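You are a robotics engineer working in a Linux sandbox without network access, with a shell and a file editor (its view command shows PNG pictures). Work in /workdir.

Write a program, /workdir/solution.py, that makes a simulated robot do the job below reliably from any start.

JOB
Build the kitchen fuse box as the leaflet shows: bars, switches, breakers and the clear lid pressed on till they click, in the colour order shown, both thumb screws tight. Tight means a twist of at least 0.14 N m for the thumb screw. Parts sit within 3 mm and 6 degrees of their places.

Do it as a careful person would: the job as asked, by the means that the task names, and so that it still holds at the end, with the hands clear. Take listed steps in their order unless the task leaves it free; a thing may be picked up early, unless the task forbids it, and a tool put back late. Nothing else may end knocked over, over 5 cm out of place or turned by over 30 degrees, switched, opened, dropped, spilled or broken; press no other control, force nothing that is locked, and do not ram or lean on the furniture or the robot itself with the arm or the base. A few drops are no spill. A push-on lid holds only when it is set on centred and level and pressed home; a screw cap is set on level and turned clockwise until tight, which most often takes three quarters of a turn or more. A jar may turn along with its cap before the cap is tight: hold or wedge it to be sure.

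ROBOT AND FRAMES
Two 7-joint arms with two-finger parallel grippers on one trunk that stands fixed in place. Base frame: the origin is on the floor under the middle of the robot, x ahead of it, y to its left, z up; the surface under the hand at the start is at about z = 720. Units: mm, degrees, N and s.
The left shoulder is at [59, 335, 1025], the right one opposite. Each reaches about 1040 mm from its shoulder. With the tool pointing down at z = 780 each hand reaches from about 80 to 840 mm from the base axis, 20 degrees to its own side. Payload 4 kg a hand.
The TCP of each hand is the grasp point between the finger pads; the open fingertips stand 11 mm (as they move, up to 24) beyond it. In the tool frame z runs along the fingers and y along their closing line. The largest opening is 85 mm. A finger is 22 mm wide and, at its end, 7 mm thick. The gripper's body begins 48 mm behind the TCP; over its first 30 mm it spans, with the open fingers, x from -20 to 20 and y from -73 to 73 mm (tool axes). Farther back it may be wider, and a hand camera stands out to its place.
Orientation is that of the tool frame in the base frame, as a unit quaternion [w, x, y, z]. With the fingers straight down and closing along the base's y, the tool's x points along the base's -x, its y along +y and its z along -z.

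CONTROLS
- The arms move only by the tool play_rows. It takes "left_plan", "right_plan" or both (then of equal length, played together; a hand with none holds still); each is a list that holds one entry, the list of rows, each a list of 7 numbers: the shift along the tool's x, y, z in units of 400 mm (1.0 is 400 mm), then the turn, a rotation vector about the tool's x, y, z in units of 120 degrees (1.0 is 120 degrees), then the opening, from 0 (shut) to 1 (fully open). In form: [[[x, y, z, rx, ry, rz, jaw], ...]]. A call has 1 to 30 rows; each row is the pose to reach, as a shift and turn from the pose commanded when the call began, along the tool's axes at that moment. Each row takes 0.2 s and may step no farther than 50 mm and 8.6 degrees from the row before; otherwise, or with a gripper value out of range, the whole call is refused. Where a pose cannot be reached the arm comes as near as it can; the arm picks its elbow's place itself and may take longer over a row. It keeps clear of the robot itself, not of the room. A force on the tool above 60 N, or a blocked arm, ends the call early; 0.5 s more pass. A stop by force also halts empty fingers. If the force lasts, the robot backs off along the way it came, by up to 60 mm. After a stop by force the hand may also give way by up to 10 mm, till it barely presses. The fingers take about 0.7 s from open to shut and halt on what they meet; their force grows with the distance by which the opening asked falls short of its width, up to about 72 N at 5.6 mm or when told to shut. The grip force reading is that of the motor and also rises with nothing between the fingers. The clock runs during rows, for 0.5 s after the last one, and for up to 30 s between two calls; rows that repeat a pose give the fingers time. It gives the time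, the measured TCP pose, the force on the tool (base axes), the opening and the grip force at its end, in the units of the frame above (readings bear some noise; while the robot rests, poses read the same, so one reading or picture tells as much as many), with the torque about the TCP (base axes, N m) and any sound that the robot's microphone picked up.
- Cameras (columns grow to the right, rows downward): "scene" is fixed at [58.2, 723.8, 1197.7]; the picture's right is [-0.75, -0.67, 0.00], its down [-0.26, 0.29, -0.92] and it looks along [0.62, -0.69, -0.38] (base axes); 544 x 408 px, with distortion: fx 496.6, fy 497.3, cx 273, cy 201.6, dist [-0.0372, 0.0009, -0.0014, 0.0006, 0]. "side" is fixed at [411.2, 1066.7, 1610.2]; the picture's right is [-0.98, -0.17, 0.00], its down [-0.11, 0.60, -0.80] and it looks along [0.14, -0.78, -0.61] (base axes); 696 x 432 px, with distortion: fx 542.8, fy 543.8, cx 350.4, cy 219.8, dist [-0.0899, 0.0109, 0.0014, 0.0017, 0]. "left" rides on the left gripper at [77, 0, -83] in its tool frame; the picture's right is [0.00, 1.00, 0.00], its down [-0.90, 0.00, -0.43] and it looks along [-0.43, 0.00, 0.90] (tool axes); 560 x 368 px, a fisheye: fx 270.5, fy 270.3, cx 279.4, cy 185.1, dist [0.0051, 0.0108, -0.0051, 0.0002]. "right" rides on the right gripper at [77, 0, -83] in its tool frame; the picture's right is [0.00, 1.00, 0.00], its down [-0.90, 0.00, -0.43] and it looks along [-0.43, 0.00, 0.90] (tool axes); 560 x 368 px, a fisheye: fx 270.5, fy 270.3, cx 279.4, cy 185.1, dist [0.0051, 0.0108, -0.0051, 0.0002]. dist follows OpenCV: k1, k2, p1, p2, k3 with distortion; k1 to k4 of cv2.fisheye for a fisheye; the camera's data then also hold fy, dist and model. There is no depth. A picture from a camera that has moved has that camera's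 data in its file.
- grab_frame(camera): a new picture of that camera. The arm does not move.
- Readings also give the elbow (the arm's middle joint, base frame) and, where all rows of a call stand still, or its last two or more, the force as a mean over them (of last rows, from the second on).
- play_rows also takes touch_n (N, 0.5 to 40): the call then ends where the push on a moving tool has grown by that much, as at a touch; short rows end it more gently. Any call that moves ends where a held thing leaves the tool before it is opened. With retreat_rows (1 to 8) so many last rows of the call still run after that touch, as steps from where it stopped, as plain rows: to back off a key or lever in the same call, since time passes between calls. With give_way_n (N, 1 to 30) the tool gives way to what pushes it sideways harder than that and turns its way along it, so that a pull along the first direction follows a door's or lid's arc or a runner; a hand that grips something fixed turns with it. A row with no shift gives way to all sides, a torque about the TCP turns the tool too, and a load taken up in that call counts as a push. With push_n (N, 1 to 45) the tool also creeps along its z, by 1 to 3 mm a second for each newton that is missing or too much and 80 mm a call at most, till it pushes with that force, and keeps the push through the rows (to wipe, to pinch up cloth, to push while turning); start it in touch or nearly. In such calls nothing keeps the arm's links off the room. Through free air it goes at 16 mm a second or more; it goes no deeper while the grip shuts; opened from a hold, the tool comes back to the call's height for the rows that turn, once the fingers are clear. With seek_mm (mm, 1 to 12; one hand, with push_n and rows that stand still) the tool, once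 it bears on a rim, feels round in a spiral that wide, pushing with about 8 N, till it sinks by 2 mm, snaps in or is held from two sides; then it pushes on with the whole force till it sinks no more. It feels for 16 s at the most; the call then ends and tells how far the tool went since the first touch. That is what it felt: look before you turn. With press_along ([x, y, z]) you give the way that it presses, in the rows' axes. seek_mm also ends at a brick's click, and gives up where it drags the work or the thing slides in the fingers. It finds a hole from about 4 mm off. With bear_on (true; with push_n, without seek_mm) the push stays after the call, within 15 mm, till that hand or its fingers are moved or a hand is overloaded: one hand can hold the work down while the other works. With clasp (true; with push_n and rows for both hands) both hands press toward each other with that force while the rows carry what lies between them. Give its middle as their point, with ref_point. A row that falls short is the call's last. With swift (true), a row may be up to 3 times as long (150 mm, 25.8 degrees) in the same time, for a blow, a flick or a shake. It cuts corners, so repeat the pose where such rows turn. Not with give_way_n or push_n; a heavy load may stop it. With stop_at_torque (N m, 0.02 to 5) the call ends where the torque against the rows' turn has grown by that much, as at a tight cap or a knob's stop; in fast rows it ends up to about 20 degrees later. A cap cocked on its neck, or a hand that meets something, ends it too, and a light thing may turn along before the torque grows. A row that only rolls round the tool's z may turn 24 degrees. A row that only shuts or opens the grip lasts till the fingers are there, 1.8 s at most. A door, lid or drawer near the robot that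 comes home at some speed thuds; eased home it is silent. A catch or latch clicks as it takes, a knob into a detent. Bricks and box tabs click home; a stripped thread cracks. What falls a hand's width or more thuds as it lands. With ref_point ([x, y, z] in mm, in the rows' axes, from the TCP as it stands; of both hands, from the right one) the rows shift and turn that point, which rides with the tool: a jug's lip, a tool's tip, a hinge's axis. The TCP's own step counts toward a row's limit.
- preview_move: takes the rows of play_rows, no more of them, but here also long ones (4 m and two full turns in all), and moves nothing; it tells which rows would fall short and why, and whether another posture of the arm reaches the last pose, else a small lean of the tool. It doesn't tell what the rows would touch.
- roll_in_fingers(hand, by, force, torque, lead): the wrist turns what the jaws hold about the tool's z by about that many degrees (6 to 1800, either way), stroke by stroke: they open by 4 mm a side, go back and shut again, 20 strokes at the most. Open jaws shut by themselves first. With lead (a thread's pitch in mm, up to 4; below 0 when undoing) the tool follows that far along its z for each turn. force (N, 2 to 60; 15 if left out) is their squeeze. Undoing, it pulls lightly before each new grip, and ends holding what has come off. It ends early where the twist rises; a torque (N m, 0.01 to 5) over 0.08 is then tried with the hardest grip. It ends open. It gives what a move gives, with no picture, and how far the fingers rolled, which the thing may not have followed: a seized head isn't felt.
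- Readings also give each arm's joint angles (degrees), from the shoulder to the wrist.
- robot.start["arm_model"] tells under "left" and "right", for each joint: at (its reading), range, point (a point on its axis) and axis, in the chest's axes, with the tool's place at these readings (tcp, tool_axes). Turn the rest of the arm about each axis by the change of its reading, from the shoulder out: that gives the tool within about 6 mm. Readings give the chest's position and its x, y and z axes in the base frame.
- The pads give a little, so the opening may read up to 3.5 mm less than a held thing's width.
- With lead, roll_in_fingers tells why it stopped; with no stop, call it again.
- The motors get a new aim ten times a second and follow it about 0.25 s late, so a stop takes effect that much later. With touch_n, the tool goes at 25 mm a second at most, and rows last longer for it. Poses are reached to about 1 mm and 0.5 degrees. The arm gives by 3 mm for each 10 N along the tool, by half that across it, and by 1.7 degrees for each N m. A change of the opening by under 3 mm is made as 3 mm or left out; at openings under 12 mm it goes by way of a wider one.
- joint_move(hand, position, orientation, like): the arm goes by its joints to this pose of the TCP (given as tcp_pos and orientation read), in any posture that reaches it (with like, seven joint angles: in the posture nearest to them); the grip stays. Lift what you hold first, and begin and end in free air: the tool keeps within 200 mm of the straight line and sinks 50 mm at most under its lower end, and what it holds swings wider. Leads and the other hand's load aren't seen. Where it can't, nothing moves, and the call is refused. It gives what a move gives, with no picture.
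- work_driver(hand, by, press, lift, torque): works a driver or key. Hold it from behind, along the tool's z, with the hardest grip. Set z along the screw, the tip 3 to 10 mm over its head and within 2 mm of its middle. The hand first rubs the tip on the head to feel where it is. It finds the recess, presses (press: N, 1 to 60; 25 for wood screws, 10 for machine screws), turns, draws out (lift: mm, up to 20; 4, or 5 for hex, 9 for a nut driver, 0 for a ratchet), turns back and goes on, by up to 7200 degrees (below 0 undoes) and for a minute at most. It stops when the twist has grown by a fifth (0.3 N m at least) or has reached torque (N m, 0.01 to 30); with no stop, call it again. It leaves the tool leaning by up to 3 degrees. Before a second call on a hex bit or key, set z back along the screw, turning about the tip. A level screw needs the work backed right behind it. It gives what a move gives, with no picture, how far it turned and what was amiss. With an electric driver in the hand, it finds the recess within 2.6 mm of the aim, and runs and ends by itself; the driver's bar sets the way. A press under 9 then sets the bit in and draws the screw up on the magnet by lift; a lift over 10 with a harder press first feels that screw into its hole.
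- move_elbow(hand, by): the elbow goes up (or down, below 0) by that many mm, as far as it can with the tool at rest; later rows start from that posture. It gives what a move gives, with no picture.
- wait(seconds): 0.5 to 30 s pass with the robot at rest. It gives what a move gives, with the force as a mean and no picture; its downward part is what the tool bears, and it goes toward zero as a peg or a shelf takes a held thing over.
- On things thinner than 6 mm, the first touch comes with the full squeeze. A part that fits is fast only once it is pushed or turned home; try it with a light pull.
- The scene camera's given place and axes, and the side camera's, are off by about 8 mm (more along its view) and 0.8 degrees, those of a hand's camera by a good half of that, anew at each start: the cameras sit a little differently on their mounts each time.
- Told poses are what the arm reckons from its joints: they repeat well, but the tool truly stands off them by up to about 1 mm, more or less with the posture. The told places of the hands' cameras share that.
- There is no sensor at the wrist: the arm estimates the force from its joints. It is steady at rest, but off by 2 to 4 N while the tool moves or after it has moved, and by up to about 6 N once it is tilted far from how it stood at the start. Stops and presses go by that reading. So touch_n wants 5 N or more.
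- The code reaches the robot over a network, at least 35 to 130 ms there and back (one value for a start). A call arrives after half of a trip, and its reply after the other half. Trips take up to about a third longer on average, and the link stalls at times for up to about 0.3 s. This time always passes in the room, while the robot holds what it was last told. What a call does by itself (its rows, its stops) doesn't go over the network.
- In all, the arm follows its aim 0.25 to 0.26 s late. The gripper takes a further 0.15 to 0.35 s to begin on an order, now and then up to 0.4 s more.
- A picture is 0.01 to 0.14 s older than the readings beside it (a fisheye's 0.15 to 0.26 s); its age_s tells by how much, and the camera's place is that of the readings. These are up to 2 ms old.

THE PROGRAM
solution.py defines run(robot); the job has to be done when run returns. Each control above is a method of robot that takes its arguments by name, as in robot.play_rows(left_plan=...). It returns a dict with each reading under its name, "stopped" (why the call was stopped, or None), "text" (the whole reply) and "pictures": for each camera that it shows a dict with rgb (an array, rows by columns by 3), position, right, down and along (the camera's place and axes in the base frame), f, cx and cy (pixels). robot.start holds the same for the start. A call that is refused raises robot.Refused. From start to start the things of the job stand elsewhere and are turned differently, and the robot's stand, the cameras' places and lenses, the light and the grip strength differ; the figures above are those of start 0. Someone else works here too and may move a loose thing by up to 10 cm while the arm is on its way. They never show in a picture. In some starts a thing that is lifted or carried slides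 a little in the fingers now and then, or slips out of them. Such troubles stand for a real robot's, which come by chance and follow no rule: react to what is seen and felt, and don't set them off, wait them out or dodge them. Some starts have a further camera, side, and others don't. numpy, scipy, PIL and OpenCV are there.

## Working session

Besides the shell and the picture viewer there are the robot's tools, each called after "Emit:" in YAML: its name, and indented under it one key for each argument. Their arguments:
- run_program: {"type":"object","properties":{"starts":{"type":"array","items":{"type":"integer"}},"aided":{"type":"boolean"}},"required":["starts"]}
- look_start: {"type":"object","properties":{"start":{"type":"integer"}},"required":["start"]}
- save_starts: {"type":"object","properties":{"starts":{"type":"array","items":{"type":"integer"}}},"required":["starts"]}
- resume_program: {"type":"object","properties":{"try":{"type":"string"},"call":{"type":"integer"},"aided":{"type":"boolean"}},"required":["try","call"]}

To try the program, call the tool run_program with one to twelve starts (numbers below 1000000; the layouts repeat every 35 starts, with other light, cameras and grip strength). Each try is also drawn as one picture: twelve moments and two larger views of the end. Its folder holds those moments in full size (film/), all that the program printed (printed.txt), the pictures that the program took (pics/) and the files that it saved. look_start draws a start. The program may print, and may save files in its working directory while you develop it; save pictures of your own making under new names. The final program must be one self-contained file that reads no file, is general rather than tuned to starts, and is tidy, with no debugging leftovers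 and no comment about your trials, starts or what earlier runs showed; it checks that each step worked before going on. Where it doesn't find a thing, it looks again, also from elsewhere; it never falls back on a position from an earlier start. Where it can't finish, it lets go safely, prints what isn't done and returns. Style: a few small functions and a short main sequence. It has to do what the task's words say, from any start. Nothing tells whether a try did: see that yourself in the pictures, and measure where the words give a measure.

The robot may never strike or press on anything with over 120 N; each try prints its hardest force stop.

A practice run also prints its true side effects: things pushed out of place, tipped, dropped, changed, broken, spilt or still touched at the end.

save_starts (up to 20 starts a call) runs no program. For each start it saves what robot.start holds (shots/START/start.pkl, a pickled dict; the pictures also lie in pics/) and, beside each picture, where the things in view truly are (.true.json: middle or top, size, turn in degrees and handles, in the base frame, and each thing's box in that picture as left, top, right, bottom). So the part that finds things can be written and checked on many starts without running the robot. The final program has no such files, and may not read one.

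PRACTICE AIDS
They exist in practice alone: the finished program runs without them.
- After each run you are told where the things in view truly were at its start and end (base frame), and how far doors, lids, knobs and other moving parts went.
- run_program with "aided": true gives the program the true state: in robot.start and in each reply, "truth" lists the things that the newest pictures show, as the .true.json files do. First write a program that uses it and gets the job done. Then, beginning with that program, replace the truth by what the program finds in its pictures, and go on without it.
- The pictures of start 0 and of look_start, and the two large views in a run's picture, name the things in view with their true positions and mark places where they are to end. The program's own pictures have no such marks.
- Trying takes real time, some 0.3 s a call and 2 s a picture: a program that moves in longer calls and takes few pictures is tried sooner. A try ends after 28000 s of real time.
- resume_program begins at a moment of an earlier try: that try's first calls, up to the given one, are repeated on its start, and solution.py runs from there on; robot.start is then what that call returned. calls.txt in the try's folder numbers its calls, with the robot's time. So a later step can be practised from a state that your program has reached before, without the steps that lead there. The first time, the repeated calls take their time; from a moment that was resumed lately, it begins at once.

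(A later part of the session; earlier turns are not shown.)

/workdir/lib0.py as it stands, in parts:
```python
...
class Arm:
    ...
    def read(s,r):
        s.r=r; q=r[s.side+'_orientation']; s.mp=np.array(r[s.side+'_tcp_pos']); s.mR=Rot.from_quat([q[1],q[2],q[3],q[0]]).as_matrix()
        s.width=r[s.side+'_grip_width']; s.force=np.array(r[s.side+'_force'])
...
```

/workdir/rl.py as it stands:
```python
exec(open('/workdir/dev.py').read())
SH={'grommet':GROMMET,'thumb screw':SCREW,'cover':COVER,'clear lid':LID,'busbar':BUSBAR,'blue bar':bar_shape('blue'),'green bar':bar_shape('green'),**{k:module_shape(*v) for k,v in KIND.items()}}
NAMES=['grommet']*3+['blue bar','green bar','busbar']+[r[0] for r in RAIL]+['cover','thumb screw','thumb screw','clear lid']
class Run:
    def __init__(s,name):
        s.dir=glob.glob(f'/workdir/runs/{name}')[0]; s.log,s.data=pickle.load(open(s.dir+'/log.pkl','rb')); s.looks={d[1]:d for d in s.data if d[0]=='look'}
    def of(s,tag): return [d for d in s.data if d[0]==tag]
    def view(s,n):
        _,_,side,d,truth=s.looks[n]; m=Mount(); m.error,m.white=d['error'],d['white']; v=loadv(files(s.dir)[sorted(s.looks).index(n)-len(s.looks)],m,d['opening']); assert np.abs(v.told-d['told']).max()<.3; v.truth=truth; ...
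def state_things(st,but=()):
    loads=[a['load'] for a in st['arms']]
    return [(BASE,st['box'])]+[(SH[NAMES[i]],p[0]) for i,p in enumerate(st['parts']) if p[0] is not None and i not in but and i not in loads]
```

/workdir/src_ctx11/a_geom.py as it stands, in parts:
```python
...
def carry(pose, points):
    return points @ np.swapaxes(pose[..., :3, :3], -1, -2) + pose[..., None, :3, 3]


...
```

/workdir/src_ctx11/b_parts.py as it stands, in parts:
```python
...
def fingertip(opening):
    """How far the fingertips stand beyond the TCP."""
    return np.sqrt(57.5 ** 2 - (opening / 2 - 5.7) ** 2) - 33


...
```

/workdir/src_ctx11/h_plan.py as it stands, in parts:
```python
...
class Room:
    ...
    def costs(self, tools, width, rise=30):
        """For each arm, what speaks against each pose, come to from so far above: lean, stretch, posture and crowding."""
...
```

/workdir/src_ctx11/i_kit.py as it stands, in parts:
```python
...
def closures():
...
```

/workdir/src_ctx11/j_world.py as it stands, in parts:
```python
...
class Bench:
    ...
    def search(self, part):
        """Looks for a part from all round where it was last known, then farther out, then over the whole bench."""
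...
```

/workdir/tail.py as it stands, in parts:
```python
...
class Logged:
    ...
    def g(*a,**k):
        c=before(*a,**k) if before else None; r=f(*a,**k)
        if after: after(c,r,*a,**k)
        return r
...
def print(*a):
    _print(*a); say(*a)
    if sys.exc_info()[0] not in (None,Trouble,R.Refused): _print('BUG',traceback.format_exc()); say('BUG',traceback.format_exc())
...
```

```bash
cd /workdir; grep -h "Trouble" runs/02[0-8]*/dev.txt | sed 's/.*Trouble: //' | sed -E 's/the (purple|blue|black|orange|green) breaker/MOD/; s/the (main|earth leakage) switch/MOD/; s/the blank module/MOD/; s/the (blue|green) bar/BAR/' | cut -c1-70 | sort | uniq -c | sort -rn | head -50; grep -c "pop" runs/0[12]*/dev.txt | grep -v ":0"
```

```text
     16 the thumb screw was not grasped as planned
      9 there is no place for the clear lid
      6 the thumb screw has slipped out of the fingers
      6 the clear lid is not free for the fingers
      6 it found no way there; nothing moved
      6 MOD has slipped out of the fingers
      4 the thumb screw is not where it was
      2 the thumb screw does not get tight
      2 the thumb screw cannot be grasped
      2 the hand has no room with the thumb screw
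      2 the hand has no room with the clear lid
      2 the cover has slipped out of the fingers
      2 the clear lid is not where it was
      2 the clear lid does not click
      2 something is in the way of the grommet
      2 BAR was not grasped as planned
      1 the thumb screw has moved
      1 the hand has no room with the grommet
      1 the grommet was not grasped as planned
      1 the grommet has slipped out of the fingers
      1 the cover is not where it was
      1 the clear lid has popped out again
      1 the clear lid does not go in
      1 the busbar was not grasped as planned
      1 the busbar has slipped out of the fingers
      1 the box is not to be seen
      1 MOD was not grasped as planned
      1 MOD is not free for the fingers
      1 BAR is not where it was
      1 BAR is not free for the fingers
      1 BAR has slipped out of the fingers
runs/021_start39/dev.txt:1
runs/028_start145/dev.txt:2
```

```bash
cd /workdir; grep -n -E "Trouble|FITTED (thumb|cover|clear)|HOP thumb|search|found|lower short|check" runs/028_start151/dev.txt | awk '/FITTED cover/{f=1} f' | cut -c1-200
```

```text
272:[775 t1407 r1962] FITTED cover
273:[775 t1407 r1962] HOP thumb screw [ 598.6 -356.   741.9] up[ 1.  0. -0.] yaw90 right w20 lean 30>60 cost 4.9 to [642.4 -94.4 795.8] up [0. 0. 1.]
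275:[783 t1426 r1976] Trouble: the thumb screw is not where it was
276:[783 t1426 r1976] search thumb screw [ 598.6 -356.   741.9] up[ 1.  0. -0.] yaw90
279:[809 t1467 r2013]   found [ 683.5 -326.6  741.9] up[ 1. -0. -0.] yaw99 0.54 
280:[809 t1467 r2014] HOP thumb screw [ 683.5 -326.6  741.9] up[ 1. -0. -0.] yaw99 right w20 lean 30>60 cost 5.0 to [642.4 -94.4 795.8] up [0. 0. 1.]
285:[823 t1497 r2048] Trouble: the hand has no room with the thumb screw
287:[831 t1509 r2063] search thumb screw [ 667.8 -204.3  747. ] up[-0. -0.  1.] yaw90
290:[848 t1544 r2089]   found [ 668.1 -204.   747. ] up[-0.  0.  1.] yaw-161 0.68 
291:[848 t1544 r2090] HOP thumb screw [ 668.1 -204.   747. ] up[-0.  0.  1.] yaw-161 right w20 lean 0>0 cost 0.3 to [642.4 -94.4 795.8] up [0. 0. 1.]
295:[861 t1577 r2115] Trouble: the thumb screw has slipped out of the fingers
296:[861 t1577 r2115] search thumb screw [ 659.4 -134.6  831.1] up[-0. -0.  1.] yaw16
299:[886 t1632 r2171]   found [ 663.  -130.8  747. ] up[ 0. -0.  1.] yaw126 0.48 
300:[886 t1632 r2172] HOP thumb screw [ 663.  -130.8  747. ] up[ 0. -0.  1.] yaw126 right w20 lean 15>15 cost 1.6 to [642.4 -94.4 795.8] up [0. 0. 1.]
314:[920 t1683 r2232] Trouble: the thumb screw has moved
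315:[920 t1683 r2232] search thumb screw [634.1 -88.4 792.9] up[ 0. -0.  1.] yaw94
318:[933 t1711 r2259]   found [635.7 -86.7 792.8] up[ 0.2 -0.3  0.9] yaw136 0.55 
319:[933 t1711 r2260] HOP thumb screw [635.7 -86.7 792.8] up[ 0.2 -0.3  0.9] yaw136 right w20 lean 5>15 cost 0.7 to [642.4 -94.4 795.8] up [0. 0. 1.]
321:[938 t1721 r2269]   lower short 1.0
322:[941 t1725 r2278] Trouble: the thumb screw was not grasped as planned
323:[941 t1725 r2279] search thumb screw [636.3 -89.6 792.9] up[ 0.2 -0.3  0.9] yaw136
326:[956 t1764 r2310]   found [636.2 -82.6 793.4] up[ 0.1 -0.2  1. ] yaw128 0.59 
327:[956 t1764 r2311] HOP thumb screw [636.2 -82.6 793.4] up[ 0.1 -0.2  1. ] yaw128 right w20 lean 5>15 cost 2.5 to [642.4 -94.4 795.8] up [0. 0. 1.]
336:[979 t1794 r2353]   check [1.  4.8]
341:[991 t1820 r2409] Trouble: the thumb screw does not get tight
342:[991 t1820 r2409] search thumb screw [642.7 -93.4 791.1] up[-0. -0.  1.] yaw85
343:[1001 t1846 r2432]   found [643.8 -90.1 793.8] up[ 0.1 -0.1  1. ] yaw81 0.55 
350:[1017 t1886 r2508] Trouble: the thumb screw does not get tight
351:[1017 t1886 r2508] search thumb screw [643.8 -90.1 793.8] up[ 0.1 -0.1  1. ] yaw81
352:[1027 t1911 r2529]   found [579.6 -72.4 741.9] up[ 1. -0. -0.] yaw-161 0.58 
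353:[1027 t1911 r2545] HOP thumb screw [579.6 -72.4 741.9] up[ 1. -0. -0.] yaw-161 left w33 lean 6>6 cost 3.2 to [628.  380.  741.9] up [1. 0. 0.]
357:[1044 t1960 r2587]   lower short 1.4
358:[1046 t1962 r2589] search thumb screw [628.7 380.4 741.9] up[1. 0. 0.] yaw90
360:[1060 t1985 r2608]   found [628.5 379.6 741.9] up[ 1.  0. -0.] yaw90 0.61 
361:[1060 t1985 r2609] HOP thumb screw [628.5 379.6 741.9] up[ 1.  0. -0.] yaw90 left w20 lean 30>60 cost 7.5 to [642.4 -94.4 795.8] up [0. 0. 1.]
372:[1089 t2029 r2658]   check [3.4 0.6]
399:[1148 t2173 r2853] FITTED thumb screw
400:[1148 t2173 r2853] HOP thumb screw [552.3 -72.5 747. ] up[0. 0. 1.] yaw155 left w20 lean 15>15 cost 0.6 to [770.  115.9 795.8] up [0. 0. 1.]
411:[1176 t2214 r2893]   check [2.  0.4]
439:[1234 t2379 r3126] FITTED thumb screw
456:[1271 t2437 r3212] FITTED clear lid
```

```bash
cd /workdir; sed -n 300,352p runs/028_start151/dev.txt | cut -c1-230
```

```text
[886 t1632 r2172] HOP thumb screw [ 663.  -130.8  747. ] up[ 0. -0.  1.] yaw126 right w20 lean 15>15 cost 1.6 to [642.4 -94.4 795.8] up [0. 0. 1.]
[889 t1645 r2180]    . joint  [ 662.5 -139.   872.7] F [ 1.6  1.6 -0.3] M [-0.37, 0.44, -0.01] 
[891 t1647 r2182]   sight thumb screw [ -0.1   1.2  -0.1   0.   -0.  -16.5] [0.6, 0.64] 
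[899 t1657 r2193]   load [ 0.   0.3  1.1 -0.  -0.   0. ] 0.47 w20.3 g[-0.3 -0.   1. ] 
[899 t1657 r2193]   box [1.93, -0.26, 2.49, -0.13, 0.08, -0.13] [0.45, 0.44]
[903 t1660 r2197]   load [ 0.2  0.1  0.2  0.1 -0.   0. ] 0.42 w20.3 g[-0.3  0.   1. ] 
[903 t1660 r2197]   box [1.76, -0.14, 2.57, -0.1, 0.11, -0.07] [0.46, 0.46]
[905 t1664 r2202]    . play_ touch6 [ 642.5 -102.2  832. ] F [1.2 1.9 0.5] M [-0.32, 0.37, -0.16] stopped in row 10 (right hand): touch
[907 t1666 r2206]    . play_ touch6 [ 643.7 -101.4  831.2] F [0.8 1.4 0.2] M [-0.15, 0.22, -0.21] stopped in row 3 (right hand): touch
[909 t1669 r2210]    . play_ touch6 [ 643.4 -103.5  830.4] F [1.8 1.7 0.7] M [-0.34, 0.39, -0.04] stopped in row 4 (right hand): touch
[911 t1672 r2214]    . play_ touch6 [ 642.4 -100.3  830.1] F [1.2 1.4 0.1] M [-0.18, 0.43, -0.14] stopped in row 4 (right hand): touch
[913 t1676 r2219]    . play_ touch6 [ 643.7 -105.   829.9] F [-0.5  1.6  0.2] M [-0.22, 0.12, -0.11] stopped in row 4 (right hand): touch
[913 t1676 r2219]   in at [ 0.5 -2.4  8.4  0.1  0.2 -0.3] release 4.7
[920 t1683 r2232]   box [1.8, -0.62, 2.71, -0.16, 0.13, -0.12] [0.48, 0.48]
[920 t1683 r2232] Trouble: the thumb screw has moved
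[920 t1683 r2232] search thumb screw [634.1 -88.4 792.9] up[ 0. -0.  1.] yaw94
[923 t1692 r2240]    . joint  [ 630.1 -118.2  902.7] F [ 1.8  2.7 -0.4] M [-0.42, 0.48, -0.01] 
[931 t1710 r2255]    . joint  [611.  -71.7 902.7] F [-0.6 -0.1 -0.1] M [-0.03, -0.13, -0.09] 
[933 t1711 r2259]   found [635.7 -86.7 792.8] up[ 0.2 -0.3  0.9] yaw136 0.55 
[933 t1711 r2260] HOP thumb screw [635.7 -86.7 792.8] up[ 0.2 -0.3  0.9] yaw136 right w20 lean 5>15 cost 0.7 to [642.4 -94.4 795.8] up [0. 0. 1.]
[936 t1717 r2265]   sight thumb screw [ 0.7 -2.9  0.1  0.   0.  -0. ] [0.6, 0.6] 
[938 t1721 r2269]   lower short 1.0
[941 t1725 r2278] Trouble: the thumb screw was not grasped as planned
[941 t1725 r2279] search thumb screw [636.3 -89.6 792.9] up[ 0.2 -0.3  0.9] yaw136
[946 t1743 r2292]    . joint  [ 631.4 -118.4  901.9] F [-0.5  1.3 -0.7] M [-0.08, 0.18, -0.29] 
[954 t1763 r2308]    . joint  [612.5 -72.8 902.6] F [-0.8 -0.6 -0.8] M [0.07, -0.2, -0.05] 
[956 t1764 r2310]   found [636.2 -82.6 793.4] up[ 0.1 -0.2  1. ] yaw128 0.59 
[956 t1764 r2311] HOP thumb screw [636.2 -82.6 793.4] up[ 0.1 -0.2  1. ] yaw128 right w20 lean 5>15 cost 2.5 to [642.4 -94.4 795.8] up [0. 0. 1.]
[959 t1768 r2315]   sight thumb screw [ 1.   0.1  0.  -0.  -0.  -0.1] [0.48, 0.45] 
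[967 t1781 r2335]   load [-0.1  0.4  0.1 -0.   0.1 -0. ] 0.37 w17.6 g[-0.3 -0.   1. ] 
[967 t1781 r2336]   box [2.25, -0.19, 1.78, -0.14, -0.04, -0.1] [0.55, 0.55]
[971 t1784 r2341]   load [-0.3  0.1  0.8 -0.   0.1 -0. ] 0.37 w17.6 g[-0.3 -0.   1. ] 
[971 t1784 r2341]   box [2.29, -0.19, 2.23, -0.15, -0.0, -0.04] [0.55, 0.55]
[973 t1788 r2346]   in at [ 0.1 -0.   4.2  0.3  0.1 -0.2] release 4.7
[979 t1794 r2353]   box [2.25, 0.18, 2.12, -0.1, -0.05, -0.08] [0.53, 0.54]
[979 t1794 r2353]   sight thumb screw [ 0.3  1.  -0.7 -0.5  0.4 -4.8] [0.5, 0.39, 0.53] 
[979 t1794 r2353]   check [1.  4.8]
[982 t1797 r2357]   box [2.72, 0.82, 2.32, -0.09, -0.09, -0.18] [0.55, 0.56]
[985 t1804 r2372]    . play_ swiftTrue w17.6 g18.3 j7 -12.2 [637.2 -91.6 824.1] F [-0.1 -0.3  2.2] M [0.08, 0.18, -0.17] 
[987 t1810 r2383]    . play_ swiftTrue w19.9 g28.0 j7 -12.4 [637.1 -91.5 822.5] F [-0.6  0.4 -1.5] M [-0.03, 0.08, -0.05] 
[989 t1815 r2401]    . play_ swiftTrue w16.8 g18.9 j7 -12.7 [637.9 -91.6 825.2] F [1.  0.3 3.2] M [-0.32, 0.24, -0.14] 
[991 t1820 r2409] Trouble: the thumb screw does not get tight
[991 t1820 r2409] search thumb screw [642.7 -93.4 791.1] up[-0. -0.  1.] yaw85
[1001 t1846 r2432]   found [643.8 -90.1 793.8] up[ 0.1 -0.1  1. ] yaw81 0.55 
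[1004 t1851 r2437]   box [2.55, 0.52, 2.35, -0.16, 0.02, -0.14] [0.5, 0.52]
[1007 t1858 r2449]    . play_ swiftTrue w19.5 g23.8 j7 -9.5 [637.7 -92.7 823.9] F [-0.9 -0.3  2.4] M [0.07, 0.13, -0.12] 
[1009 t1863 r2466]    . play_ swiftTrue w23.0 g42.0 j7 -9.7 [637.8 -91.6 823.6] F [-0.7 -0.6  1.8] M [-0.09, -0.02, -0.08] 
[1011 t1869 r2479]    . play_ swiftTrue w23.0 g42.3 j7 -9.5 [637.1 -92.2 823. ] F [0.  0.  1.3] M [0.03, 0.03, -0.05] 
[1013 t1875 r2496]    . play_ swiftTrue w17.6 g18.3 j7 -9.4 [638.  -92.2 823.5] F [0.7 0.2 2.4] M [0.09, 0.28, -0.2] 
[1015 t1881 r2505]    . play_ swiftTrue w13.7 g0.1 j7 -10.1 [638.  -93.2 822.6] F [-0.3  0.  -0.1] M [0.04, 0.08, -0.03] 
[1017 t1886 r2508] Trouble: the thumb screw does not get tight
[1017 t1886 r2508] search thumb screw [643.8 -90.1 793.8] up[ 0.1 -0.1  1. ] yaw81
[1027 t1911 r2529]   found [579.6 -72.4 741.9] up[ 1. -0. -0.] yaw-161 0.58 
```

```bash
cd /workdir; cat > t54.py <<'E'
import glob,re,sys
for f in sorted(glob.glob('runs/02[0-9]*/dev.txt')):
    L=open(f).read().split('\n'); cur=None; out=[]
    for l in L:
        if 'HOP' in l:
            if cur: out.append(cur)
            cur=(re.search(r'lean \S+',l).group(0)+' ') if 'HOP '+sys.argv[1] in l else None
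        elif cur is not None:
            if 'touch6' in l: cur+=' t%.1f'%float(re.search(r'\[\s*\S+\s+\S+\s+([\d.]+)\s*\] F',l).group(1))
            elif 'in at' in l: cur+=' in'+re.search(r'\[(.*?)\]',l.split('in at')[1]).group(1)[:14]
            elif 'check' in l: cur+=' ck'+l.split('check')[1]
            elif 'Trouble' in l: cur+=' !'+l.split('Trouble: ')[1][-22:]
            elif 'FITTED' in l: cur+=' OK'
    if cur: out.append(cur)
    for o in out:
        if ' in' in o or ' t' in o: print(f[5:18].replace('_start',':'),o[:170])
E
python3 t54.py thumb | awk 'NR<=90'
```

```text
021:37/d lean 30>60  t821.0 t820.1 in 0.   0.1  8.3 ck [1.4 2.7] OK
021:37/d lean 15>15  in 0.4 -0.5  6.9 ck [2.1 1.9] OK
021:39/d lean 45>45  t825.7 t827.3 in-0.1  0.9  5.5 ck [0.4 0.6] OK
021:39/d lean 45>45  in-0.1  0.3  3.9 ck [1.3 1.6] OK
022:55/d lean 22>22  !m with the thumb screw
022:55/d lean 0>0  in-0.  -0.3  5.6 ck [3.6 0.3] OK
022:57/d lean 0>0  in-0.3 -0.2  5.7 ck [3.1 0.5] OK
022:57/d lean 15>15  t829.4 t833.5 in-1.   0.6  4.8 ck [2.1 0.2] OK
023:103/ lean 30>30  !ped out of the fingers
025:113/ lean 21>21  !ped out of the fingers
025:113/ lean 45>45  t821.6 in 0.5  1.3  6.8 ck [0.7 0.3] OK
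025:113/ lean 15>15  t836.2 t835.9 t836.0 t826.9 in 1.7  0.   7.2 ck [2.4 0.1] OK
025:128/ lean 45>45  in 0.1  0.8  2.9 ck [1.1 0.4] OK
025:128/ lean 45>45  in 0.1  0.6  4.6 ck [0.4 1.6] OK
025:137/ lean 45>45  !ped out of the fingers
025:137/ lean 30>60  t821.7 t822.2 in 0.5 -0.6  4.4 ck [1.5 4.9] OK
025:137/ lean 15>15  t836.2 t831.1 in 0.  -0.6  7.8 ck [2.2 0.5] OK
025:138/ lean 30>60  t825.3 t825.2 in 0.5 -0.5  3.2 ck [2.  0.4] OK
025:138/ lean 45>45  in-0.1  0.1  3.1 ck [0.8 5. ] OK
028:140/ lean 0>0  t832.3 t832.5 t827.5 t829.4 t823.1 in-0.5 -1.6  4.7 ck [3.4 0.2] OK
028:140/ lean 15>15  in-0.9  0.   2.5 ck [2.1 1.4] OK
028:141/ lean 45>45  !ped out of the fingers
028:141/ lean 30>60  t817.9 in 1.  -0.   5.4 ck [2.3 0.4] OK
028:141/ lean 15>15  in-0.5  0.3  7.7 ck [1.8 0.3] OK
028:145/ lean 45>45  t821.4 in 0.4 -1.   6.3 ck [1.3 1.5] OK
028:145/ lean 15>15  in-0.5  0.5  3.7 ck [1.6 5.3] OK
028:146/ lean 45>45  in-0.6 -0.   6.2 ck [0.7 0.7] OK
028:146/ lean 15>15  in-0.7  0.2  5.6 ck [2.1 0.3] OK
028:147/ lean 30>60  t823.0 t823.2 in 0.  -0.4  4.5 ck [1.7 0.4] OK
028:147/ lean 45>45  in 0.2 -0.1  4.9 ck [0.9 5.3] OK
028:149/ lean 30>60  in-0.1 -0.2  5.8 ck [2.3 5.3] OK
028:149/ lean 15>15  t829.2 t829.3 in-0.6  0.6  5.5 ck [2.  0.5] OK
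028:150/ lean 0>0  t832.3 t832.3 t831.7 t832.3 in-0.3 -1.8  4.9 ck [2.7 0.6] OK
028:150/ lean 15>15  in 0.4 -0.2  6.  ck [1.8 3.5] OK
028:151/ lean 30>60  !m with the thumb screw
028:151/ lean 0>0  !ped out of the fingers
028:151/ lean 15>15  t832.0 t831.2 t830.4 t830.1 t829.9 in 0.5 -2.4  8.4 ! thumb screw has moved
028:151/ lean 5>15  in 0.1 -0.   4.2 ck [1.  4.8] !rew does not get tight !rew does not get tight
028:151/ lean 30>60  in 0.8 -0.1  3.7 ck [3.4 0.6] OK
028:151/ lean 15>15  t831.0 in-0.1  0.3  6.6 ck [2.  0.4] OK
028:152/ lean 45>45  t832.4 t823.0 in-0.3 -0.2  5.7 ck [1.  0.3] OK
028:152/ lean 45>45  t826.5 t827.1 t826.8 t827.1 t827.0 t826.8 t826.9 t826.5 t826.6 t826.7 t826.9 t826.8 t826.5 t825.7 t826.7 t827.5 t826.7 t822.9 in-0.3  0.3  8.  ck [0.4 6.8] OK
028:153/ lean 45>45  t826.6 t826.7 t825.9 t826.2 t825.9 t826.1 t826.1 t826.0 t826.1 t826.6 t826.1 t826.6 t826.6 t826.3 t826.6 t826.5 t826.4 t827.1 t826.4 t826.5 t826.8 !ped out of
028:153/ lean 5>15  t828.4 t828.7 t821.5 in 0.  -0.9  5.2 ck [1.2 0.2] OK
028:153/ lean 15>15  t825.4 in 0.7 -0.5  7.4 ck [2.2 0.9] OK
028:154/ lean 30>60  t821.4 in-0.5  0.6  7.8 ck [1.9 0.1] OK
028:154/ lean 15>15  t825.7 in 0.1  0.2  5.7 ck [2.4 1.3] OK
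028:155/ lean 45>45  in 1.1 -1.4  6.6 ck [1.1 5.3] OK
028:155/ lean 15>15  t826.3 in-0.4 -0.3  7.3 ck [2.5 5.2] OK
```

```bash
cd /workdir; grep -n -B6 -A24 "touch6 .* 826.5\]" runs/028_start152/dev.txt | head -34 | cut -c1-200 | sed 's/stopped in row//; s/(right hand)//; s/(left hand)//'
```

```text
403-[1291 t2524 r3129]   sight thumb screw [ 0.   1.6 -1.1 -0.1 -0.   0.9] [0.51, 0.49] 
404-[1299 t2541 r3147]    . joint  [767.8  81.8 885.9] F [ 0.5 -2.7 -0.4] M [0.19, 0.23, -0.1] 
405-[1301 t2542 r3149]   load [ 0.1  0.  -0.  -0.   1.5 -0. ] 0.51 w19.5 g[-0.7  0.   0.7] 
406-[1301 t2542 r3152]   box [-0.33, -0.08, -1.91, 0.11, 0.21, -0.34] [0.5, 0.51]
407-[1305 t2547 r3158]   load [-0.4 -0.   0.8 -0.   0.  -0. ] 0.55 w19.5 g[-0.7 -0.   0.7] 
408-[1305 t2547 r3159]   box [-0.34, 0.32, -1.95, 0.13, 0.16, -0.36] [0.51, 0.5]
409:[1307 t2552 r3164]    . play_ touch6 [767.4  81.4 826.5] F [ 0.7 -1.6  0.8] M [0.41, 0.36, -0.04]  10 : touch
410-[1309 t2554 r3169]    . play_ touch6 [767.4  81.1 827.1] F [-1.4 -0.3  0.6] M [0.32, 0.33, 0.16]  4 : touch
411-[1311 t2556 r3174]    . play_ touch6 [767.   81.6 826.8] F [-1.9 -2.3  0.8] M [0.65, 0.45, 0.04]  4 : touch
412-[1313 t2558 r3179]    . play_ touch6 [767.7  80.7 827.1] F [-3.  -1.8  0.8] M [0.45, 0.49, -0.1]  3 : touch
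413-[1315 t2561 r3184]    . play_ touch6 [767.6  82.1 827. ] F [-2.  -4.1  0.8] M [0.57, 0.42, 0.06]  4 : touch
414-[1317 t2563 r3188]    . play_ touch6 [767.7  81.9 826.8] F [-3.3 -2.7  2.6] M [0.61, 0.47, -0.09]  3 : touch
415-[1319 t2565 r3193]    . play_ touch6 [768.   81.6 826.9] F [-3.6 -2.5  2.4] M [0.49, 0.32, 0.08]  3 : touch
416:[1321 t2567 r3197]    . play_ touch6 [767.7  80.6 826.5] F [-2.1 -1.6  1.6] M [0.53, 0.44, -0.08]  3 : touch
417-[1323 t2570 r3202]    . play_ touch6 [768.2  80.3 826.6] F [-2.7 -2.8  1.8] M [0.57, 0.51, -0.15]  3 : touch
418-[1325 t2572 r3207]    . play_ touch6 [767.6  81.2 826.7] F [-1.7 -3.8  1.7] M [0.44, 0.45, 0.05]  3 : touch
419-[1327 t2574 r3212]    . play_ touch6 [768.1  81.4 826.9] F [-3.4 -5.2  0.9] M [0.45, 0.29, 0.01]  3 : touch
420-[1329 t2576 r3216]    . play_ touch6 [768.2  81.  826.8] F [-2.7 -3.2  1.5] M [0.51, 0.35, 0.09]  3 : touch
421:[1331 t2579 r3221]    . play_ touch6 [768.3  80.5 826.5] F [-2.8 -3.   1. ] M [0.38, 0.43, -0.06]  3 : touch
422-[1333 t2581 r3225]    . play_ touch6 [767.4  80.4 825.7] F [-0.9 -5.5 -1.6] M [0.35, 0.3, 0.11]  3 : touch
423-[1335 t2584 r3230]    . play_ touch6 [768.1  81.4 826.7] F [-1.4 -4.9 -1.8] M [0.16, 0.19, 0.01]  4 : touch
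424-[1337 t2586 r3235]    . play_ touch6 [768.3  79.3 827.5] F [-1.5 -2.4  0.4] M [0.48, 0.42, -0.08]  4 : touch
425-[1339 t2588 r3240]    . play_ touch6 [767.8  81.6 826.7] F [ 1.1 -5.5  0.4] M [0.39, 0.35, -0.07]  4 : touch
426-[1341 t2591 r3247]    . play_ touch6 [767.6  81.7 822.9] F [ 2.1 -2.2  2.4] M [0.74, 0.47, 0.13]  4 : touch
427-[1341 t2591 r3247]   in at [-0.3  0.3  8.   0.4  0.3 -0.1] release 4.7
428-[1348 t2599 r3256]   box [-0.3, -0.12, -1.88, 0.1, 0.19, -0.38] [0.49, 0.5]
429-[1348 t2599 r3256]   sight thumb screw [-0.  -0.4 -0.  -0.3 -0.   6.8] [0.86, 0.7, 0.87] 
430-[1348 t2599 r3256]   check [0.4 6.8]
431-[1352 t2608 r3262]    . joint  [768.6  62.9 897.6] F [-1.7 -1.4  0.9] M [0.19, 0.14, -0.07] 
432-[1354 t2610 r3264]   box [0.64, -0.51, -1.66, 0.01, 0.04, -0.12] [0.43, 0.44]
433-[1357 t2618 r3275]    . play_ swiftTrue w19.9 g36.9 j7 52.1 [770.7  67.9 819.5] F [-0.9 -4.1  0.5] M [0.76, 0.31, 0.08] 
434-[1359 t2626 r3288]    . play_ swiftTrue w19.9 g36.1 j7 54.6 [770.7  67.1 821.1] F [-0.8 -3.2 -0.7] M [0.38, 0.2, 0.12] 
435-[1361 t2633 r3298]    . play_ swiftTrue w19.5 g36.2 j7 55.0 [770.5  66.8 819.4] F [-1.6 -7.1  0.4] M [0.65, 0.18, 0.17] 
436-[1363 t2641 r3310]    . play_ swiftTrue w19.5 g33.9 j7 54.4 [770.1  66.4 819.6] F [ 1.1 -6.8  1.6] M [0.75, 0.27, 0.13] 
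```

```bash
cd /workdir; cat t44.py | head -20
```

```text
import pickle,numpy as np,sys
np.set_printoptions(precision=1,suppress=True,linewidth=200)
log,data=pickle.load(open(f'runs/{sys.argv[1]}/log.pkl','rb'))
for a in sys.argv[2:]:
  lo,hi=map(int,a.split('-'))
  for n,name,kw,r in log[lo-1:hi]:
    if name=='grab_frame': print(n,'pic'); continue
    side='left' if 'left_plan' in kw or kw.get('hand')=='left' else 'right'
    e=[l[:60] for l in r['text'].split('\n') if not l.startswith(('t:','left','right','chest'))]
    rows=np.array(kw.get(side+'_plan',[[[0]*7]])[0])
    print(n,side[0],name[:4],[k[:5] for k in kw if 'plan' not in k],len(rows),rows[-1]*([400]*3+[120]*3+[85]),r['t'],r[side+'_tcp_pos'],r[side+'_force'],r[side+'_grip_width'],e)
  print()
```

```bash
cd /workdir; python3 t44.py 028_start152 1306-1322 | cut -c1-170; grep -n -A6 "HOP thumb" runs/028_start153/dev.txt | grep -E "HOP|load" | cut -c1-170 | head -12; grep -n "touch6 .* 82[56]" runs/028_start153/dev.txt | cut -c1-110 | tail -24
```

```text
1306 l play [] 2 [-0.2 -0.  -0.1 -0.1 -0.3  0.2  0. ] 2548.8 [767.9, 81.2, 846.7] [1.8, -2.4, 1.5] 19.5 []
1307 l play ['touch'] 10 [-19.6  -0.1  20.2  -0.1  -0.3   0.2   0. ] 2551.5 [767.4, 81.4, 826.5] [0.7, -1.6, 0.8] 19.5 ['stopped in row 10 (left hand): the force on the t
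1308 l play [] 2 [ 2.2 -0.4 -0.7  0.4  0.2  0.   0. ] 2552.5 [767.2, 80.2, 828.1] [-1.1, -0.5, 0.5] 19.5 []
1309 l play ['touch'] 4 [-6.5 -1.   7.   0.   0.3 -0.   0. ] 2553.8 [767.4, 81.1, 827.1] [-1.4, -0.3, 0.6] 19.5 ['stopped in row 4 (left hand): the force on the tool chan
1310 l play [] 2 [ 0.5 -0.5 -2.3  0.2  0.1 -0.1  0. ] 2554.8 [767.2, 80.8, 829.3] [-2.5, -2.2, -0.3] 19.5 []
1311 l play ['touch'] 4 [-8.4 -0.8  6.8 -0.  -0.2  0.2  0. ] 2556.1 [767.0, 81.6, 826.8] [-1.9, -2.3, 0.8] 19.5 ['stopped in row 4 (left hand): the force on the tool chan
1312 l play [] 2 [ 3.1 -0.8  0.2 -0.2  0.1 -0.   0. ] 2557.1 [767.6, 81.6, 828.3] [-5.8, -0.2, 0.7] 19.5 []
1313 l play ['touch'] 4 [-5.  -0.2  8.6  0.1  0.2  0.1  0. ] 2558.3 [767.7, 80.7, 827.1] [-3.0, -1.8, 0.8] 19.5 ['stopped in row 3 (left hand): the force on the tool chan
1314 l play [] 2 [-0.5 -0.3 -3.3  0.3 -0.3 -0.   0. ] 2559.3 [767.5, 81.2, 828.1] [-3.9, -3.3, -1.8] 19.5 []
1315 l play ['touch'] 4 [-8.  -0.4  5.5 -0.1  0.4 -0.1  0. ] 2560.6 [767.6, 82.1, 827.0] [-2.0, -4.1, 0.8] 19.5 ['stopped in row 4 (left hand): the force on the tool chan
1316 l play [] 2 [ 1.9  0.7 -1.  -0.  -0.1 -0.   0. ] 2561.6 [767.5, 82.1, 827.3] [-3.1, -3.4, -0.1] 19.5 []
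1317 l play ['touch'] 3 [-5.5  0.6  6.9 -0.1 -0.   0.1  0. ] 2562.9 [767.7, 81.9, 826.8] [-3.3, -2.7, 2.6] 19.5 ['stopped in row 3 (left hand): the force on the tool chan
1318 l play [] 2 [ 1.7 -0.8 -1.1  0.1 -0.2 -0.   0. ] 2563.9 [767.6, 81.6, 827.1] [-5.2, -3.2, 0.8] 19.5 []
1319 l play ['touch'] 3 [-5.7 -1.   6.4 -0.   0.1  0.   0. ] 2565.1 [768.0, 81.6, 826.9] [-3.6, -2.5, 2.4] 19.5 ['stopped in row 3 (left hand): the force on the tool chan
1320 l play [] 2 [ 2.2  1.  -0.7  0.4  0.3  0.1  0. ] 2566.1 [767.5, 81.4, 826.8] [-4.2, -1.0, 0.1] 19.5 []
1321 l play ['touch'] 3 [-4.9  0.5  6.7 -0.4  0.   0.1  0. ] 2567.3 [767.7, 80.6, 826.5] [-2.1, -1.6, 1.6] 19.5 ['stopped in row 3 (left hand): the force on the tool chan
1322 l play [] 2 [ 1.6 -1.2 -1.3 -0.2  0.   0.   0. ] 2568.3 [768.0, 80.4, 826.7] [-4.9, -1.3, 0.6] 19.5 []

265:[765 t1336 r1878] HOP thumb screw [591.3 -14.8 741.9] up[ 1.  0. -0.] yaw119 left w20 lean 45>45 cost 4.5 to [644.3   4.8 795.8] up [0. 0. 1.]
268-[781 t1373 r1910]   load [ 1.3  0.1  1.6 -0.   4.5  0. ] 0.29 w19.5 g[-0.7  0.   0.7] 
270-[785 t1378 r1918]   load [ 0.1 -0.1  1.2  0.   0.  -0. ] 0.32 w19.5 g[-0.6 -0.   0.8] 
297:[839 t1452 r2082] HOP thumb screw [643.1   3.3 793.8] up[ 0.  -0.3  0.9] yaw-64 right w20 lean 5>15 cost 0.5 to [644.3   4.8 795.8] up [0. 0. 1.]
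299-[852 t1477 r2106]   load [-0.9  0.1  0.4  0.   0.   0. ] 0.41 w19.5 g[-0.3 -0.   1. ] 
301-[856 t1480 r2111]   load [-0.   0.1  0.2  0.   0.   0. ] 0.46 w19.5 g[-0.3  0.   1. ] 
337:[927 t1643 r2379] HOP thumb screw [553.8  25.7 747. ] up[-0. -0.  1.] yaw158 left w20 lean 15>15 cost 0.6 to [772.  215.  795.8] up [0. 0. 1.]
340-[941 t1665 r2406]   load [ 0.4 -0.4  1.4  0.   1.9  0. ] 0.30 w19.9 g[-0.3  0.   1. ] 
342-[945 t1670 r2415]   load [-0.  -0.2  0.   0.1  0.2  0. ] 0.45 w19.9 g[-0.2  0.   1. ] 
272:[787 t1382 r1926]    . play_ touch6 [638.8  20.4 826.6] F [ 3.7 -3.4  2.3] M [0.18, 0.24, 0.15] stopped in
273:[789 t1384 r1933]    . play_ touch6 [639.   20.4 826.7] F [ 2.9 -3.3  3.3] M [0.31, 0.27, 0.09] stopped in
274:[791 t1387 r1939]    . play_ touch6 [638.4  21.5 825.9] F [ 2.  -3.9  2.6] M [0.31, 0.28, 0.03] stopped in
275:[793 t1389 r1945]    . play_ touch6 [639.1  21.4 826.2] F [-1.9 -0.3  2.4] M [0.47, 0.33, 0.06] stopped in
276:[795 t1392 r1952]    . play_ touch6 [638.5  22.2 825.9] F [ 0.9 -2.6  2.2] M [0.31, 0.25, 0.02] stopped in
277:[797 t1394 r1959]    . play_ touch6 [638.5  20.9 826.1] F [ 2.  -1.4  1.7] M [0.28, 0.4, 0.0] stopped in r
278:[799 t1396 r1965]    . play_ touch6 [639.1  21.4 826.1] F [ 1.7 -1.6  2. ] M [0.29, 0.26, -0.02] stopped i
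279:[801 t1399 r1972]    . play_ touch6 [638.8  20.8 826. ] F [ 2.3 -0.2  1.3] M [0.29, 0.29, -0.06] stopped i
280:[803 t1401 r1978]    . play_ touch6 [639.4  20.7 826.1] F [1.5 0.5 2.2] M [0.38, 0.45, -0.11] stopped in r
281:[805 t1403 r1986]    . play_ touch6 [638.9  20.3 826.6] F [ 3.1 -2.2  1.6] M [0.36, 0.46, -0.15] stopped i
282:[807 t1406 r1993]    . play_ touch6 [639.   21.5 826.1] F [ 1.7 -4.5  2.3] M [0.35, 0.29, -0.05] stopped i
283:[809 t1408 r1999]    . play_ touch6 [639.2  20.7 826.6] F [ 1.6 -2.7  1.8] M [0.44, 0.35, 0.02] stopped in
284:[811 t1410 r2006]    . play_ touch6 [639.3  20.1 826.6] F [-0.1 -0.7  1.7] M [0.36, 0.21, 0.05] stopped in
285:[813 t1412 r2013]    . play_ touch6 [639.   21.1 826.3] F [ 2.7 -5.2  1.7] M [0.3, 0.24, 0.0] stopped in r
286:[815 t1415 r2019]    . play_ touch6 [638.6  22.  826.6] F [ 3.1 -7.   0.9] M [0.38, 0.28, 0.06] stopped in
287:[817 t1417 r2026]    . play_ touch6 [639.5  21.  826.5] F [ 0.6 -2.7  0.9] M [0.35, 0.26, -0.03] stopped i
288:[819 t1420 r2033]    . play_ touch6 [638.5  22.4 826.4] F [ 1.6 -4.2  1.4] M [0.41, 0.18, 0.0] stopped in 
290:[823 t1424 r2046]    . play_ touch6 [639.3  20.6 826.4] F [ 2.1 -3.   0.6] M [0.45, 0.41, 0.12] stopped in
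291:[825 t1426 r2053]    . play_ touch6 [638.6  22.  826.5] F [ 4.1 -4.8  0.3] M [0.22, 0.27, 0.05] stopped in
292:[827 t1429 r2060]    . play_ touch6 [637.8  27.7 826.8] F [ 1.8 -0.2  1.2] M [0.22, 0.34, -0.04] stopped i
344:[947 t1675 r2422]    . play_ touch6 [772.4 212.8 825.4] F [-1.  -3.   1.2] M [0.48, -0.37, 0.24] stopped i
```

```bash
cd /workdir; grep -B7 -A5 "pop" runs/021_start39/dev.txt | cut -c1-200; for s in 146 151 154; do grep -B2 -A3 "found no way" runs/028_start$s/dev.txt | cut -c1-190; echo; done
```

```text
[1029 t2024 r3009]   load [ 0.8  0.1 -0.2 -0.  -0.7 -0.1] 0.51 w53.0 g[-0.3  0.   1. ] TRUE fuse box cover [  1.   -0.7 -49.7] yaw-90.0 tilt0
[1029 t2024 r3010]   box [-0.9, -0.53, -0.91, -0.09, 0.1, -0.06] [0.44, 0.45]
[1031 t2029 r3018]    . play_ touch6 [706.4 -10.1 821.4] F [-4.5  1.8 -0.2] M [-0.07, -0.43, 0.16] stopped in row 12 (left hand): touch
[1031 t2029 r3018]   in at [-0.6  0.7  2.4  0.6  0.  -0.2] release 0.0
[1032 t2031 r3024]    . play_ push_25 [706.6 -10.1 819.5] F [-3.6  2.3 25. ] M [0.12, 0.18, 0.14] heard: snap
[1032 t2031 r3024]   pressed [-0.4  0.7  0.5 -0.2 -0.2 -0.2] True
[1034 t2034 r3034] FITTED clear lid
[1035 t2035 r3037]    . play_  [701.7  -8.7 870.1] F [-3.6  2.2 -0.5] M [-0.21, -0.41, 0.16] heard: pop
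[1037 t2040 r3042] The fuse box is built.
[310 t583 r1008]    . play_  [ 553.1 -244.4  861.6] F [-1.4 -0.2 -0.1] M [-0.02, 0.05, -0.07] right hand out of reach, approached as far as the arm can: row 1 (row 1: joint 7 at its end (1 i
[311 t584 r1009]    . move_  [ 553.  -244.5  861.3] F [ 0.6 -1.2 -0.1] M [0.2, 0.36, -0.05] right hand out of reach, approached as far as the arm can: row 1
[311 t584 r1009] Trouble: it found no way there; nothing moved
[314 t592 r1018]    . joint  [ 560.5 -155.4  886.2] F [-1.2 -0.7 -0.1] M [0.04, 0.12, -0.06] 
[316 t593 r1020]   load [-0.6  0.   1.3  0.3  0.5 -0.4] 0.53 w56.0 g[ 0.5 -0.   0.9] 
[320 t601 r1027] search green bar [ 568.1 -151.9  739. ] up[ 1. -0. -0.] yaw120

[459 t851 r1310]    . play_  [ 657.9 -108.9  923.2] F [ 0.2 -1.8 -1.4] M [0.26, 0.05, 0.09] right hand out of reach, approached as far as the arm can: row 16 (row 16: joint 6, 7 at its end (
[461 t852 r1313]    . move_  [ 655.2 -109.7  952.6] F [ 0.6 -0.5 -1.4] M [0.15, 0.08, 0.02] right hand out of reach, approached as far as the arm can: row 1
[461 t852 r1313] Trouble: it found no way there; nothing moved
[465 t870 r1334]    . joint  [ 579.3 -306.2  952.2] F [ 0.6  2.3 -2.3] M [-0.24, 0.37, -0.08] 
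[467 t872 r1337]   load [ 0.1  0.1 -0.1  0.7 -0.  -0.1] 0.58 w45.2 g[ 0.5 -0.   0.9] 
[469 t875 r1342]   lower short 2.1

[527 t982 r1563]    . play_  [ 657.4 -111.7  923.8] F [-1.1  2.6 -1.8] M [-0.21, 0.0, 0.11] right hand out of reach, approached as far as the arm can: row 16 (row 16: joint 6, 7 at its end (
[529 t984 r1565]    . move_  [ 656.2 -112.9  953.3] F [-2.4  2.7 -1.4] M [-0.19, -0.16, 0.19] right hand out of reach, approached as far as the arm can: row 1
[529 t984 r1565] Trouble: it found no way there; nothing moved
[533 t1001 r1585]    . joint  [ 582.8 -305.3  952.5] F [ 1.6  0.4 -1.8] M [0.28, 0.12, -0.06] 
[535 t1003 r1589]   load [-0.3 -0.1  0.4 -0.  -0.7 -0.2] 0.51 w44.8 g[ 0.5 -0.   0.9] 
[539 t1009 r1595] search earth leakage switch [ 584.2 -300.   770.2] up[0. 0. 1.] yaw90
```

```bash
cd /workdir; cat src/d_kin.py; grep -E "Trouble|FITTED" runs/028_start152/dev.txt | cut -c1-100
```

```text
# ---------------------------------------------------------------- arm kinematics

UPPER_ARM, FOREARM, HAND = 420.8, 314.6, 309.5
LONGEST_SPAN = 731
SWIVELS = np.radians([0, 20, -20, 40, -40, 60, -60])[:, None]


def ball_angles(r):
    """The turns about z, y and z again that make up these rotations."""
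    return np.stack([np.arctan2(r[..., 1, 2], r[..., 0, 2]), np.arccos(r[..., 2, 2].clip(-1, 1)), np.arctan2(r[..., 2, 1], -r[..., 2, 0])], -1)


class Kinematics:
    """Shoulder, elbow and wrist as ball, hinge and ball: close enough to choose a posture."""

    def __init__(self, start, side):
        model = start['arm_model'][side]
        chest = shift(start['chest position'])
        chest[:3, :3] = np.array(start['chest axes']).T
        points = carry(chest, np.array(model['point']))
        self.shoulder = np.r_[points[0, :2], points[1, 2]]
        self.signs = np.array([-1, 1, 1, 1, 1, 1, 1] if side == 'left' else [1, 1, -1, 1, -1, 1, -1])
        self.limits = np.array(model['range']).T
        self.heading, self.flange = chest[:3, :3], np.eye(3)
        self.flange = self.orientation(np.array(model['at'])).T @ self.heading @ np.array(model['tool_axes']).T

    def orientation(self, joints):
        angles = joints * self.signs
        upper, bend, wrist = (Rotation.from_euler('ZYZ', part, degrees=True).as_matrix()
                              for part in (angles[..., :3], angles[..., 3:4] * Y, angles[..., 4:]))
        return self.heading @ upper @ bend @ wrist @ self.flange

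    def line(self, tools):
        """From the shoulder to the wrist."""
        return tools[..., :3, 3] - HAND * tools[..., :3, 2] - self.shoulder

    def within_reach(self, tools):
        """The poses, drawn in towards the shoulder where they are too far out."""
        line, tools = self.line(tools), tools.copy()
        tools[..., :3, 3] -= unit(line) * np.maximum(norm(line) - LONGEST_SPAN, 0)[..., None]
        return tools

    def postures(self, tools):
        """Joint angles for tool poses, with the elbow in several places, and how awkward each set is."""
        line = self.line(tools)[..., None, :]
        span, out = norm(line).clip(0, LONGEST_SPAN)[..., None], unit(line)
        level = unit(np.cross(Z, out))
        hinge = np.cos(SWIVELS) * level + np.sin(SWIVELS) * np.cross(out, level)
        along = (span ** 2 + UPPER_ARM ** 2 - FOREARM ** 2) / (2 * span)
        elbow = along * out + np.sqrt((UPPER_ARM ** 2 - along ** 2).clip(0)) * np.cross(out, hinge)
        upper, fore = (np.stack([np.cross(hinge, link), hinge, link], -1) for link in (unit(elbow), unit(span * out - elbow)))
        bend = np.arccos((upper[..., 2] * fore[..., 2]).sum(-1, keepdims=True))
        wrist = np.swapaxes(fore, -1, -2) @ tools[..., None, :3, :3] @ self.flange.T
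        joints = np.degrees(np.concatenate([ball_angles(self.heading.T @ upper), bend, ball_angles(wrist)], -1)) * self.signs
        spare = np.delete(np.minimum(joints - self.limits[0], self.limits[1] - joints), 3, -1).min(-1)
        cramped = (1 - spare / 35).clip(0) ** 2 + (1 - np.abs(joints[..., 5]) / 35).clip(0) ** 2
        return joints, 1.5 * SWIVELS.T[0] ** 2 + 6 * cramped + 100 * (spare < 5)
[142 t274 r577] FITTED grommet
[302 t611 r970] FITTED grommet
[427 t839 r1223] FITTED grommet
[439 t862 r1243] Trouble: the blue bar has slipped out of the fingers
[517 t1019 r1396] FITTED blue bar
[611 t1194 r1575] FITTED green bar
[638 t1231 r1617] FITTED busbar
[666 t1274 r1673] FITTED main switch
[774 t1478 r1905] FITTED earth leakage switch
[799 t1515 r1952] FITTED purple breaker
[824 t1552 r1998] FITTED blue breaker
[837 t1575 r2018] Trouble: the black breaker has slipped out of the fingers
[912 t1783 r2265] Trouble: the black breaker was not grasped as planned
[994 t1942 r2453] FITTED black breaker
[1023 t1992 r2509] FITTED black breaker
[1048 t2031 r2558] FITTED orange breaker
[1073 t2071 r2606] FITTED green breaker
[1104 t2129 r2670] FITTED blank module
[1134 t2179 r2717] FITTED cover
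[1239 t2416 r3035] FITTED thumb screw
[1413 t2795 r3566] FITTED thumb screw
[1444 t2848 r3633] FITTED clear lid
```

```bash
cd /workdir; python3 t44.py 021_start39 1031-1036 | cut -c1-170; python3 t44.py 028_start145 967-973 | cut -c1-170;  python3 t44.py 028_start140 | head -1; cat > t55.py <<'E'
exec(open('t50.py').read().split("if __name__")[0])
lid=closures()[-1]; g=lid.grips[0]
low=carry(g.tools,np.array([[11,0,fingertip(53)],[-11,0,fingertip(53)]]))[...,2].min(1)
lean=np.degrees(np.arccos(-g.tools[:,2,2].clip(-1,1))).round()
for L in np.unique(lean):
    k=np.flatnonzero(lean==L); b=k[g.costs[k].argmin()]; k2=k[low[k]>8]
    b2=k2[g.costs[k2].argmin()] if len(k2) else b
    if L<=60: print(L,len(k),'best',low[b].round(1),g.costs[b].round(2),g.tools[b,:3,3].round(),'| >8',len(k2),low[b2].round(1),g.costs[b2].round(2),g.tools[b2,:3,3].round())
E
OMP_NUM_THREADS=1 python3 t55.py
```

```text
1031 l play ['touch'] 12 [-10.1   0.6  32.   -0.    0.   -0.2   0. ] 2028.8 [706.4, -10.1, 821.4] [-4.5, 1.8, -0.2] 53.0 ['stopped in row 12 (left hand): the force on the
1032 l play ['push_', 'press'] 8 [ 0.  0. -0. -0. -0. -0.  0.] 2031.0 [706.6, -10.1, 819.5] [-3.6, 2.3, 25.0] 53.0 ['heard: snap']
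1033 l play [] 1 [ 0.  0.  0.  0. -0. -0. 60.] 2033.0 [706.0, -10.6, 819.2] [-5.4, -0.3, 0.6] 60.5 []
1034 l play [] 3 [  8.2   0.  -28.9   0.   -0.   -0.   60. ] 2034.1 [702.9, -8.1, 825.9] [-1.8, 1.9, -0.9] 60.9 []
1035 l play [] 2 [ 11.9   0.1 -42.4  -0.    0.   -0.   60. ] 2035.2 [701.7, -8.7, 870.1] [-3.6, 2.2, -0.5] 60.5 ['heard: pop']
1036 l play [] 15 [-393.8  285.7 -270.3   20.4   -4.2  -88.2   60. ] 2039.1 [418.3, 444.7, 1026.3] [-0.2, 2.0, 1.0] 60.5 []

967 r play ['touch'] 12 [-17.1  -0.4  28.6  -0.5  -0.4   0.1   0. ] 1767.5 [706.3, -74.0, 817.6] [-2.0, -0.8, 1.2] 53.5 ['stopped in row 12 (right hand): the force on the
968 r play ['push_', 'press'] 8 [0. 0. 0. 0. 0. 0. 0.] 1769.6 [706.5, -74.6, 816.3] [-1.9, -3.5, 27.2] 53.5 ['heard: snap']
969 r play [] 1 [ 10.4   3.4 -15.3  -0.    0.    0.    0. ] 1770.3 [706.5, -74.6, 816.3] [1.0, -1.8, 2.8] 53.5 []
970 r play [] 1 [ 0.  -0.   0.  -0.  -0.   0.  60.5] 1771.9 [703.2, -73.9, 815.3] [-7.5, -2.8, 0.3] 60.1 []
971 r play [] 3 [ 15.    0.  -26.    0.   -0.    0.   60.5] 1773.1 [701.8, -73.7, 817.8] [7.3, 4.0, -14.6] 60.5 []
972 r play [] 2 [ 24.6  -1.5 -43.   -0.   -0.    0.   60.5] 1774.3 [703.6, -73.9, 893.0] [-0.3, 0.0, 1.2] 60.5 ['heard: pop']
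973 r play [] 2 [-12.6  -1.8  22.3   1.6  -0.2   1.   60.5] 1775.3 [701.4, -73.9, 867.8] [0.6, -0.5, 0.9] 60.5 []

0.0 61 best -4.0 0.46 [ 0. 14. 17.] | >8 34 8.0 0.7 [ 0. 20. 29.]
15.0 114 best -2.8 0.45 [ 0. 15. 20.] | >8 44 9.2 0.92 [ 0. 21. 32.]
30.0 100 best -5.5 0.48 [ 0. 17. 18.] | >8 36 10.5 1.21 [ 0. 30. 34.]
45.0 58 best 4.2 0.61 [ 0. 28. 27.] | >8 42 8.2 0.95 [ 0. 28. 31.]
60.0 8 best 18.5 3.12 [ 0. 15. 38.] | >8 8 18.5 3.12 [ 0. 15. 38.]
```

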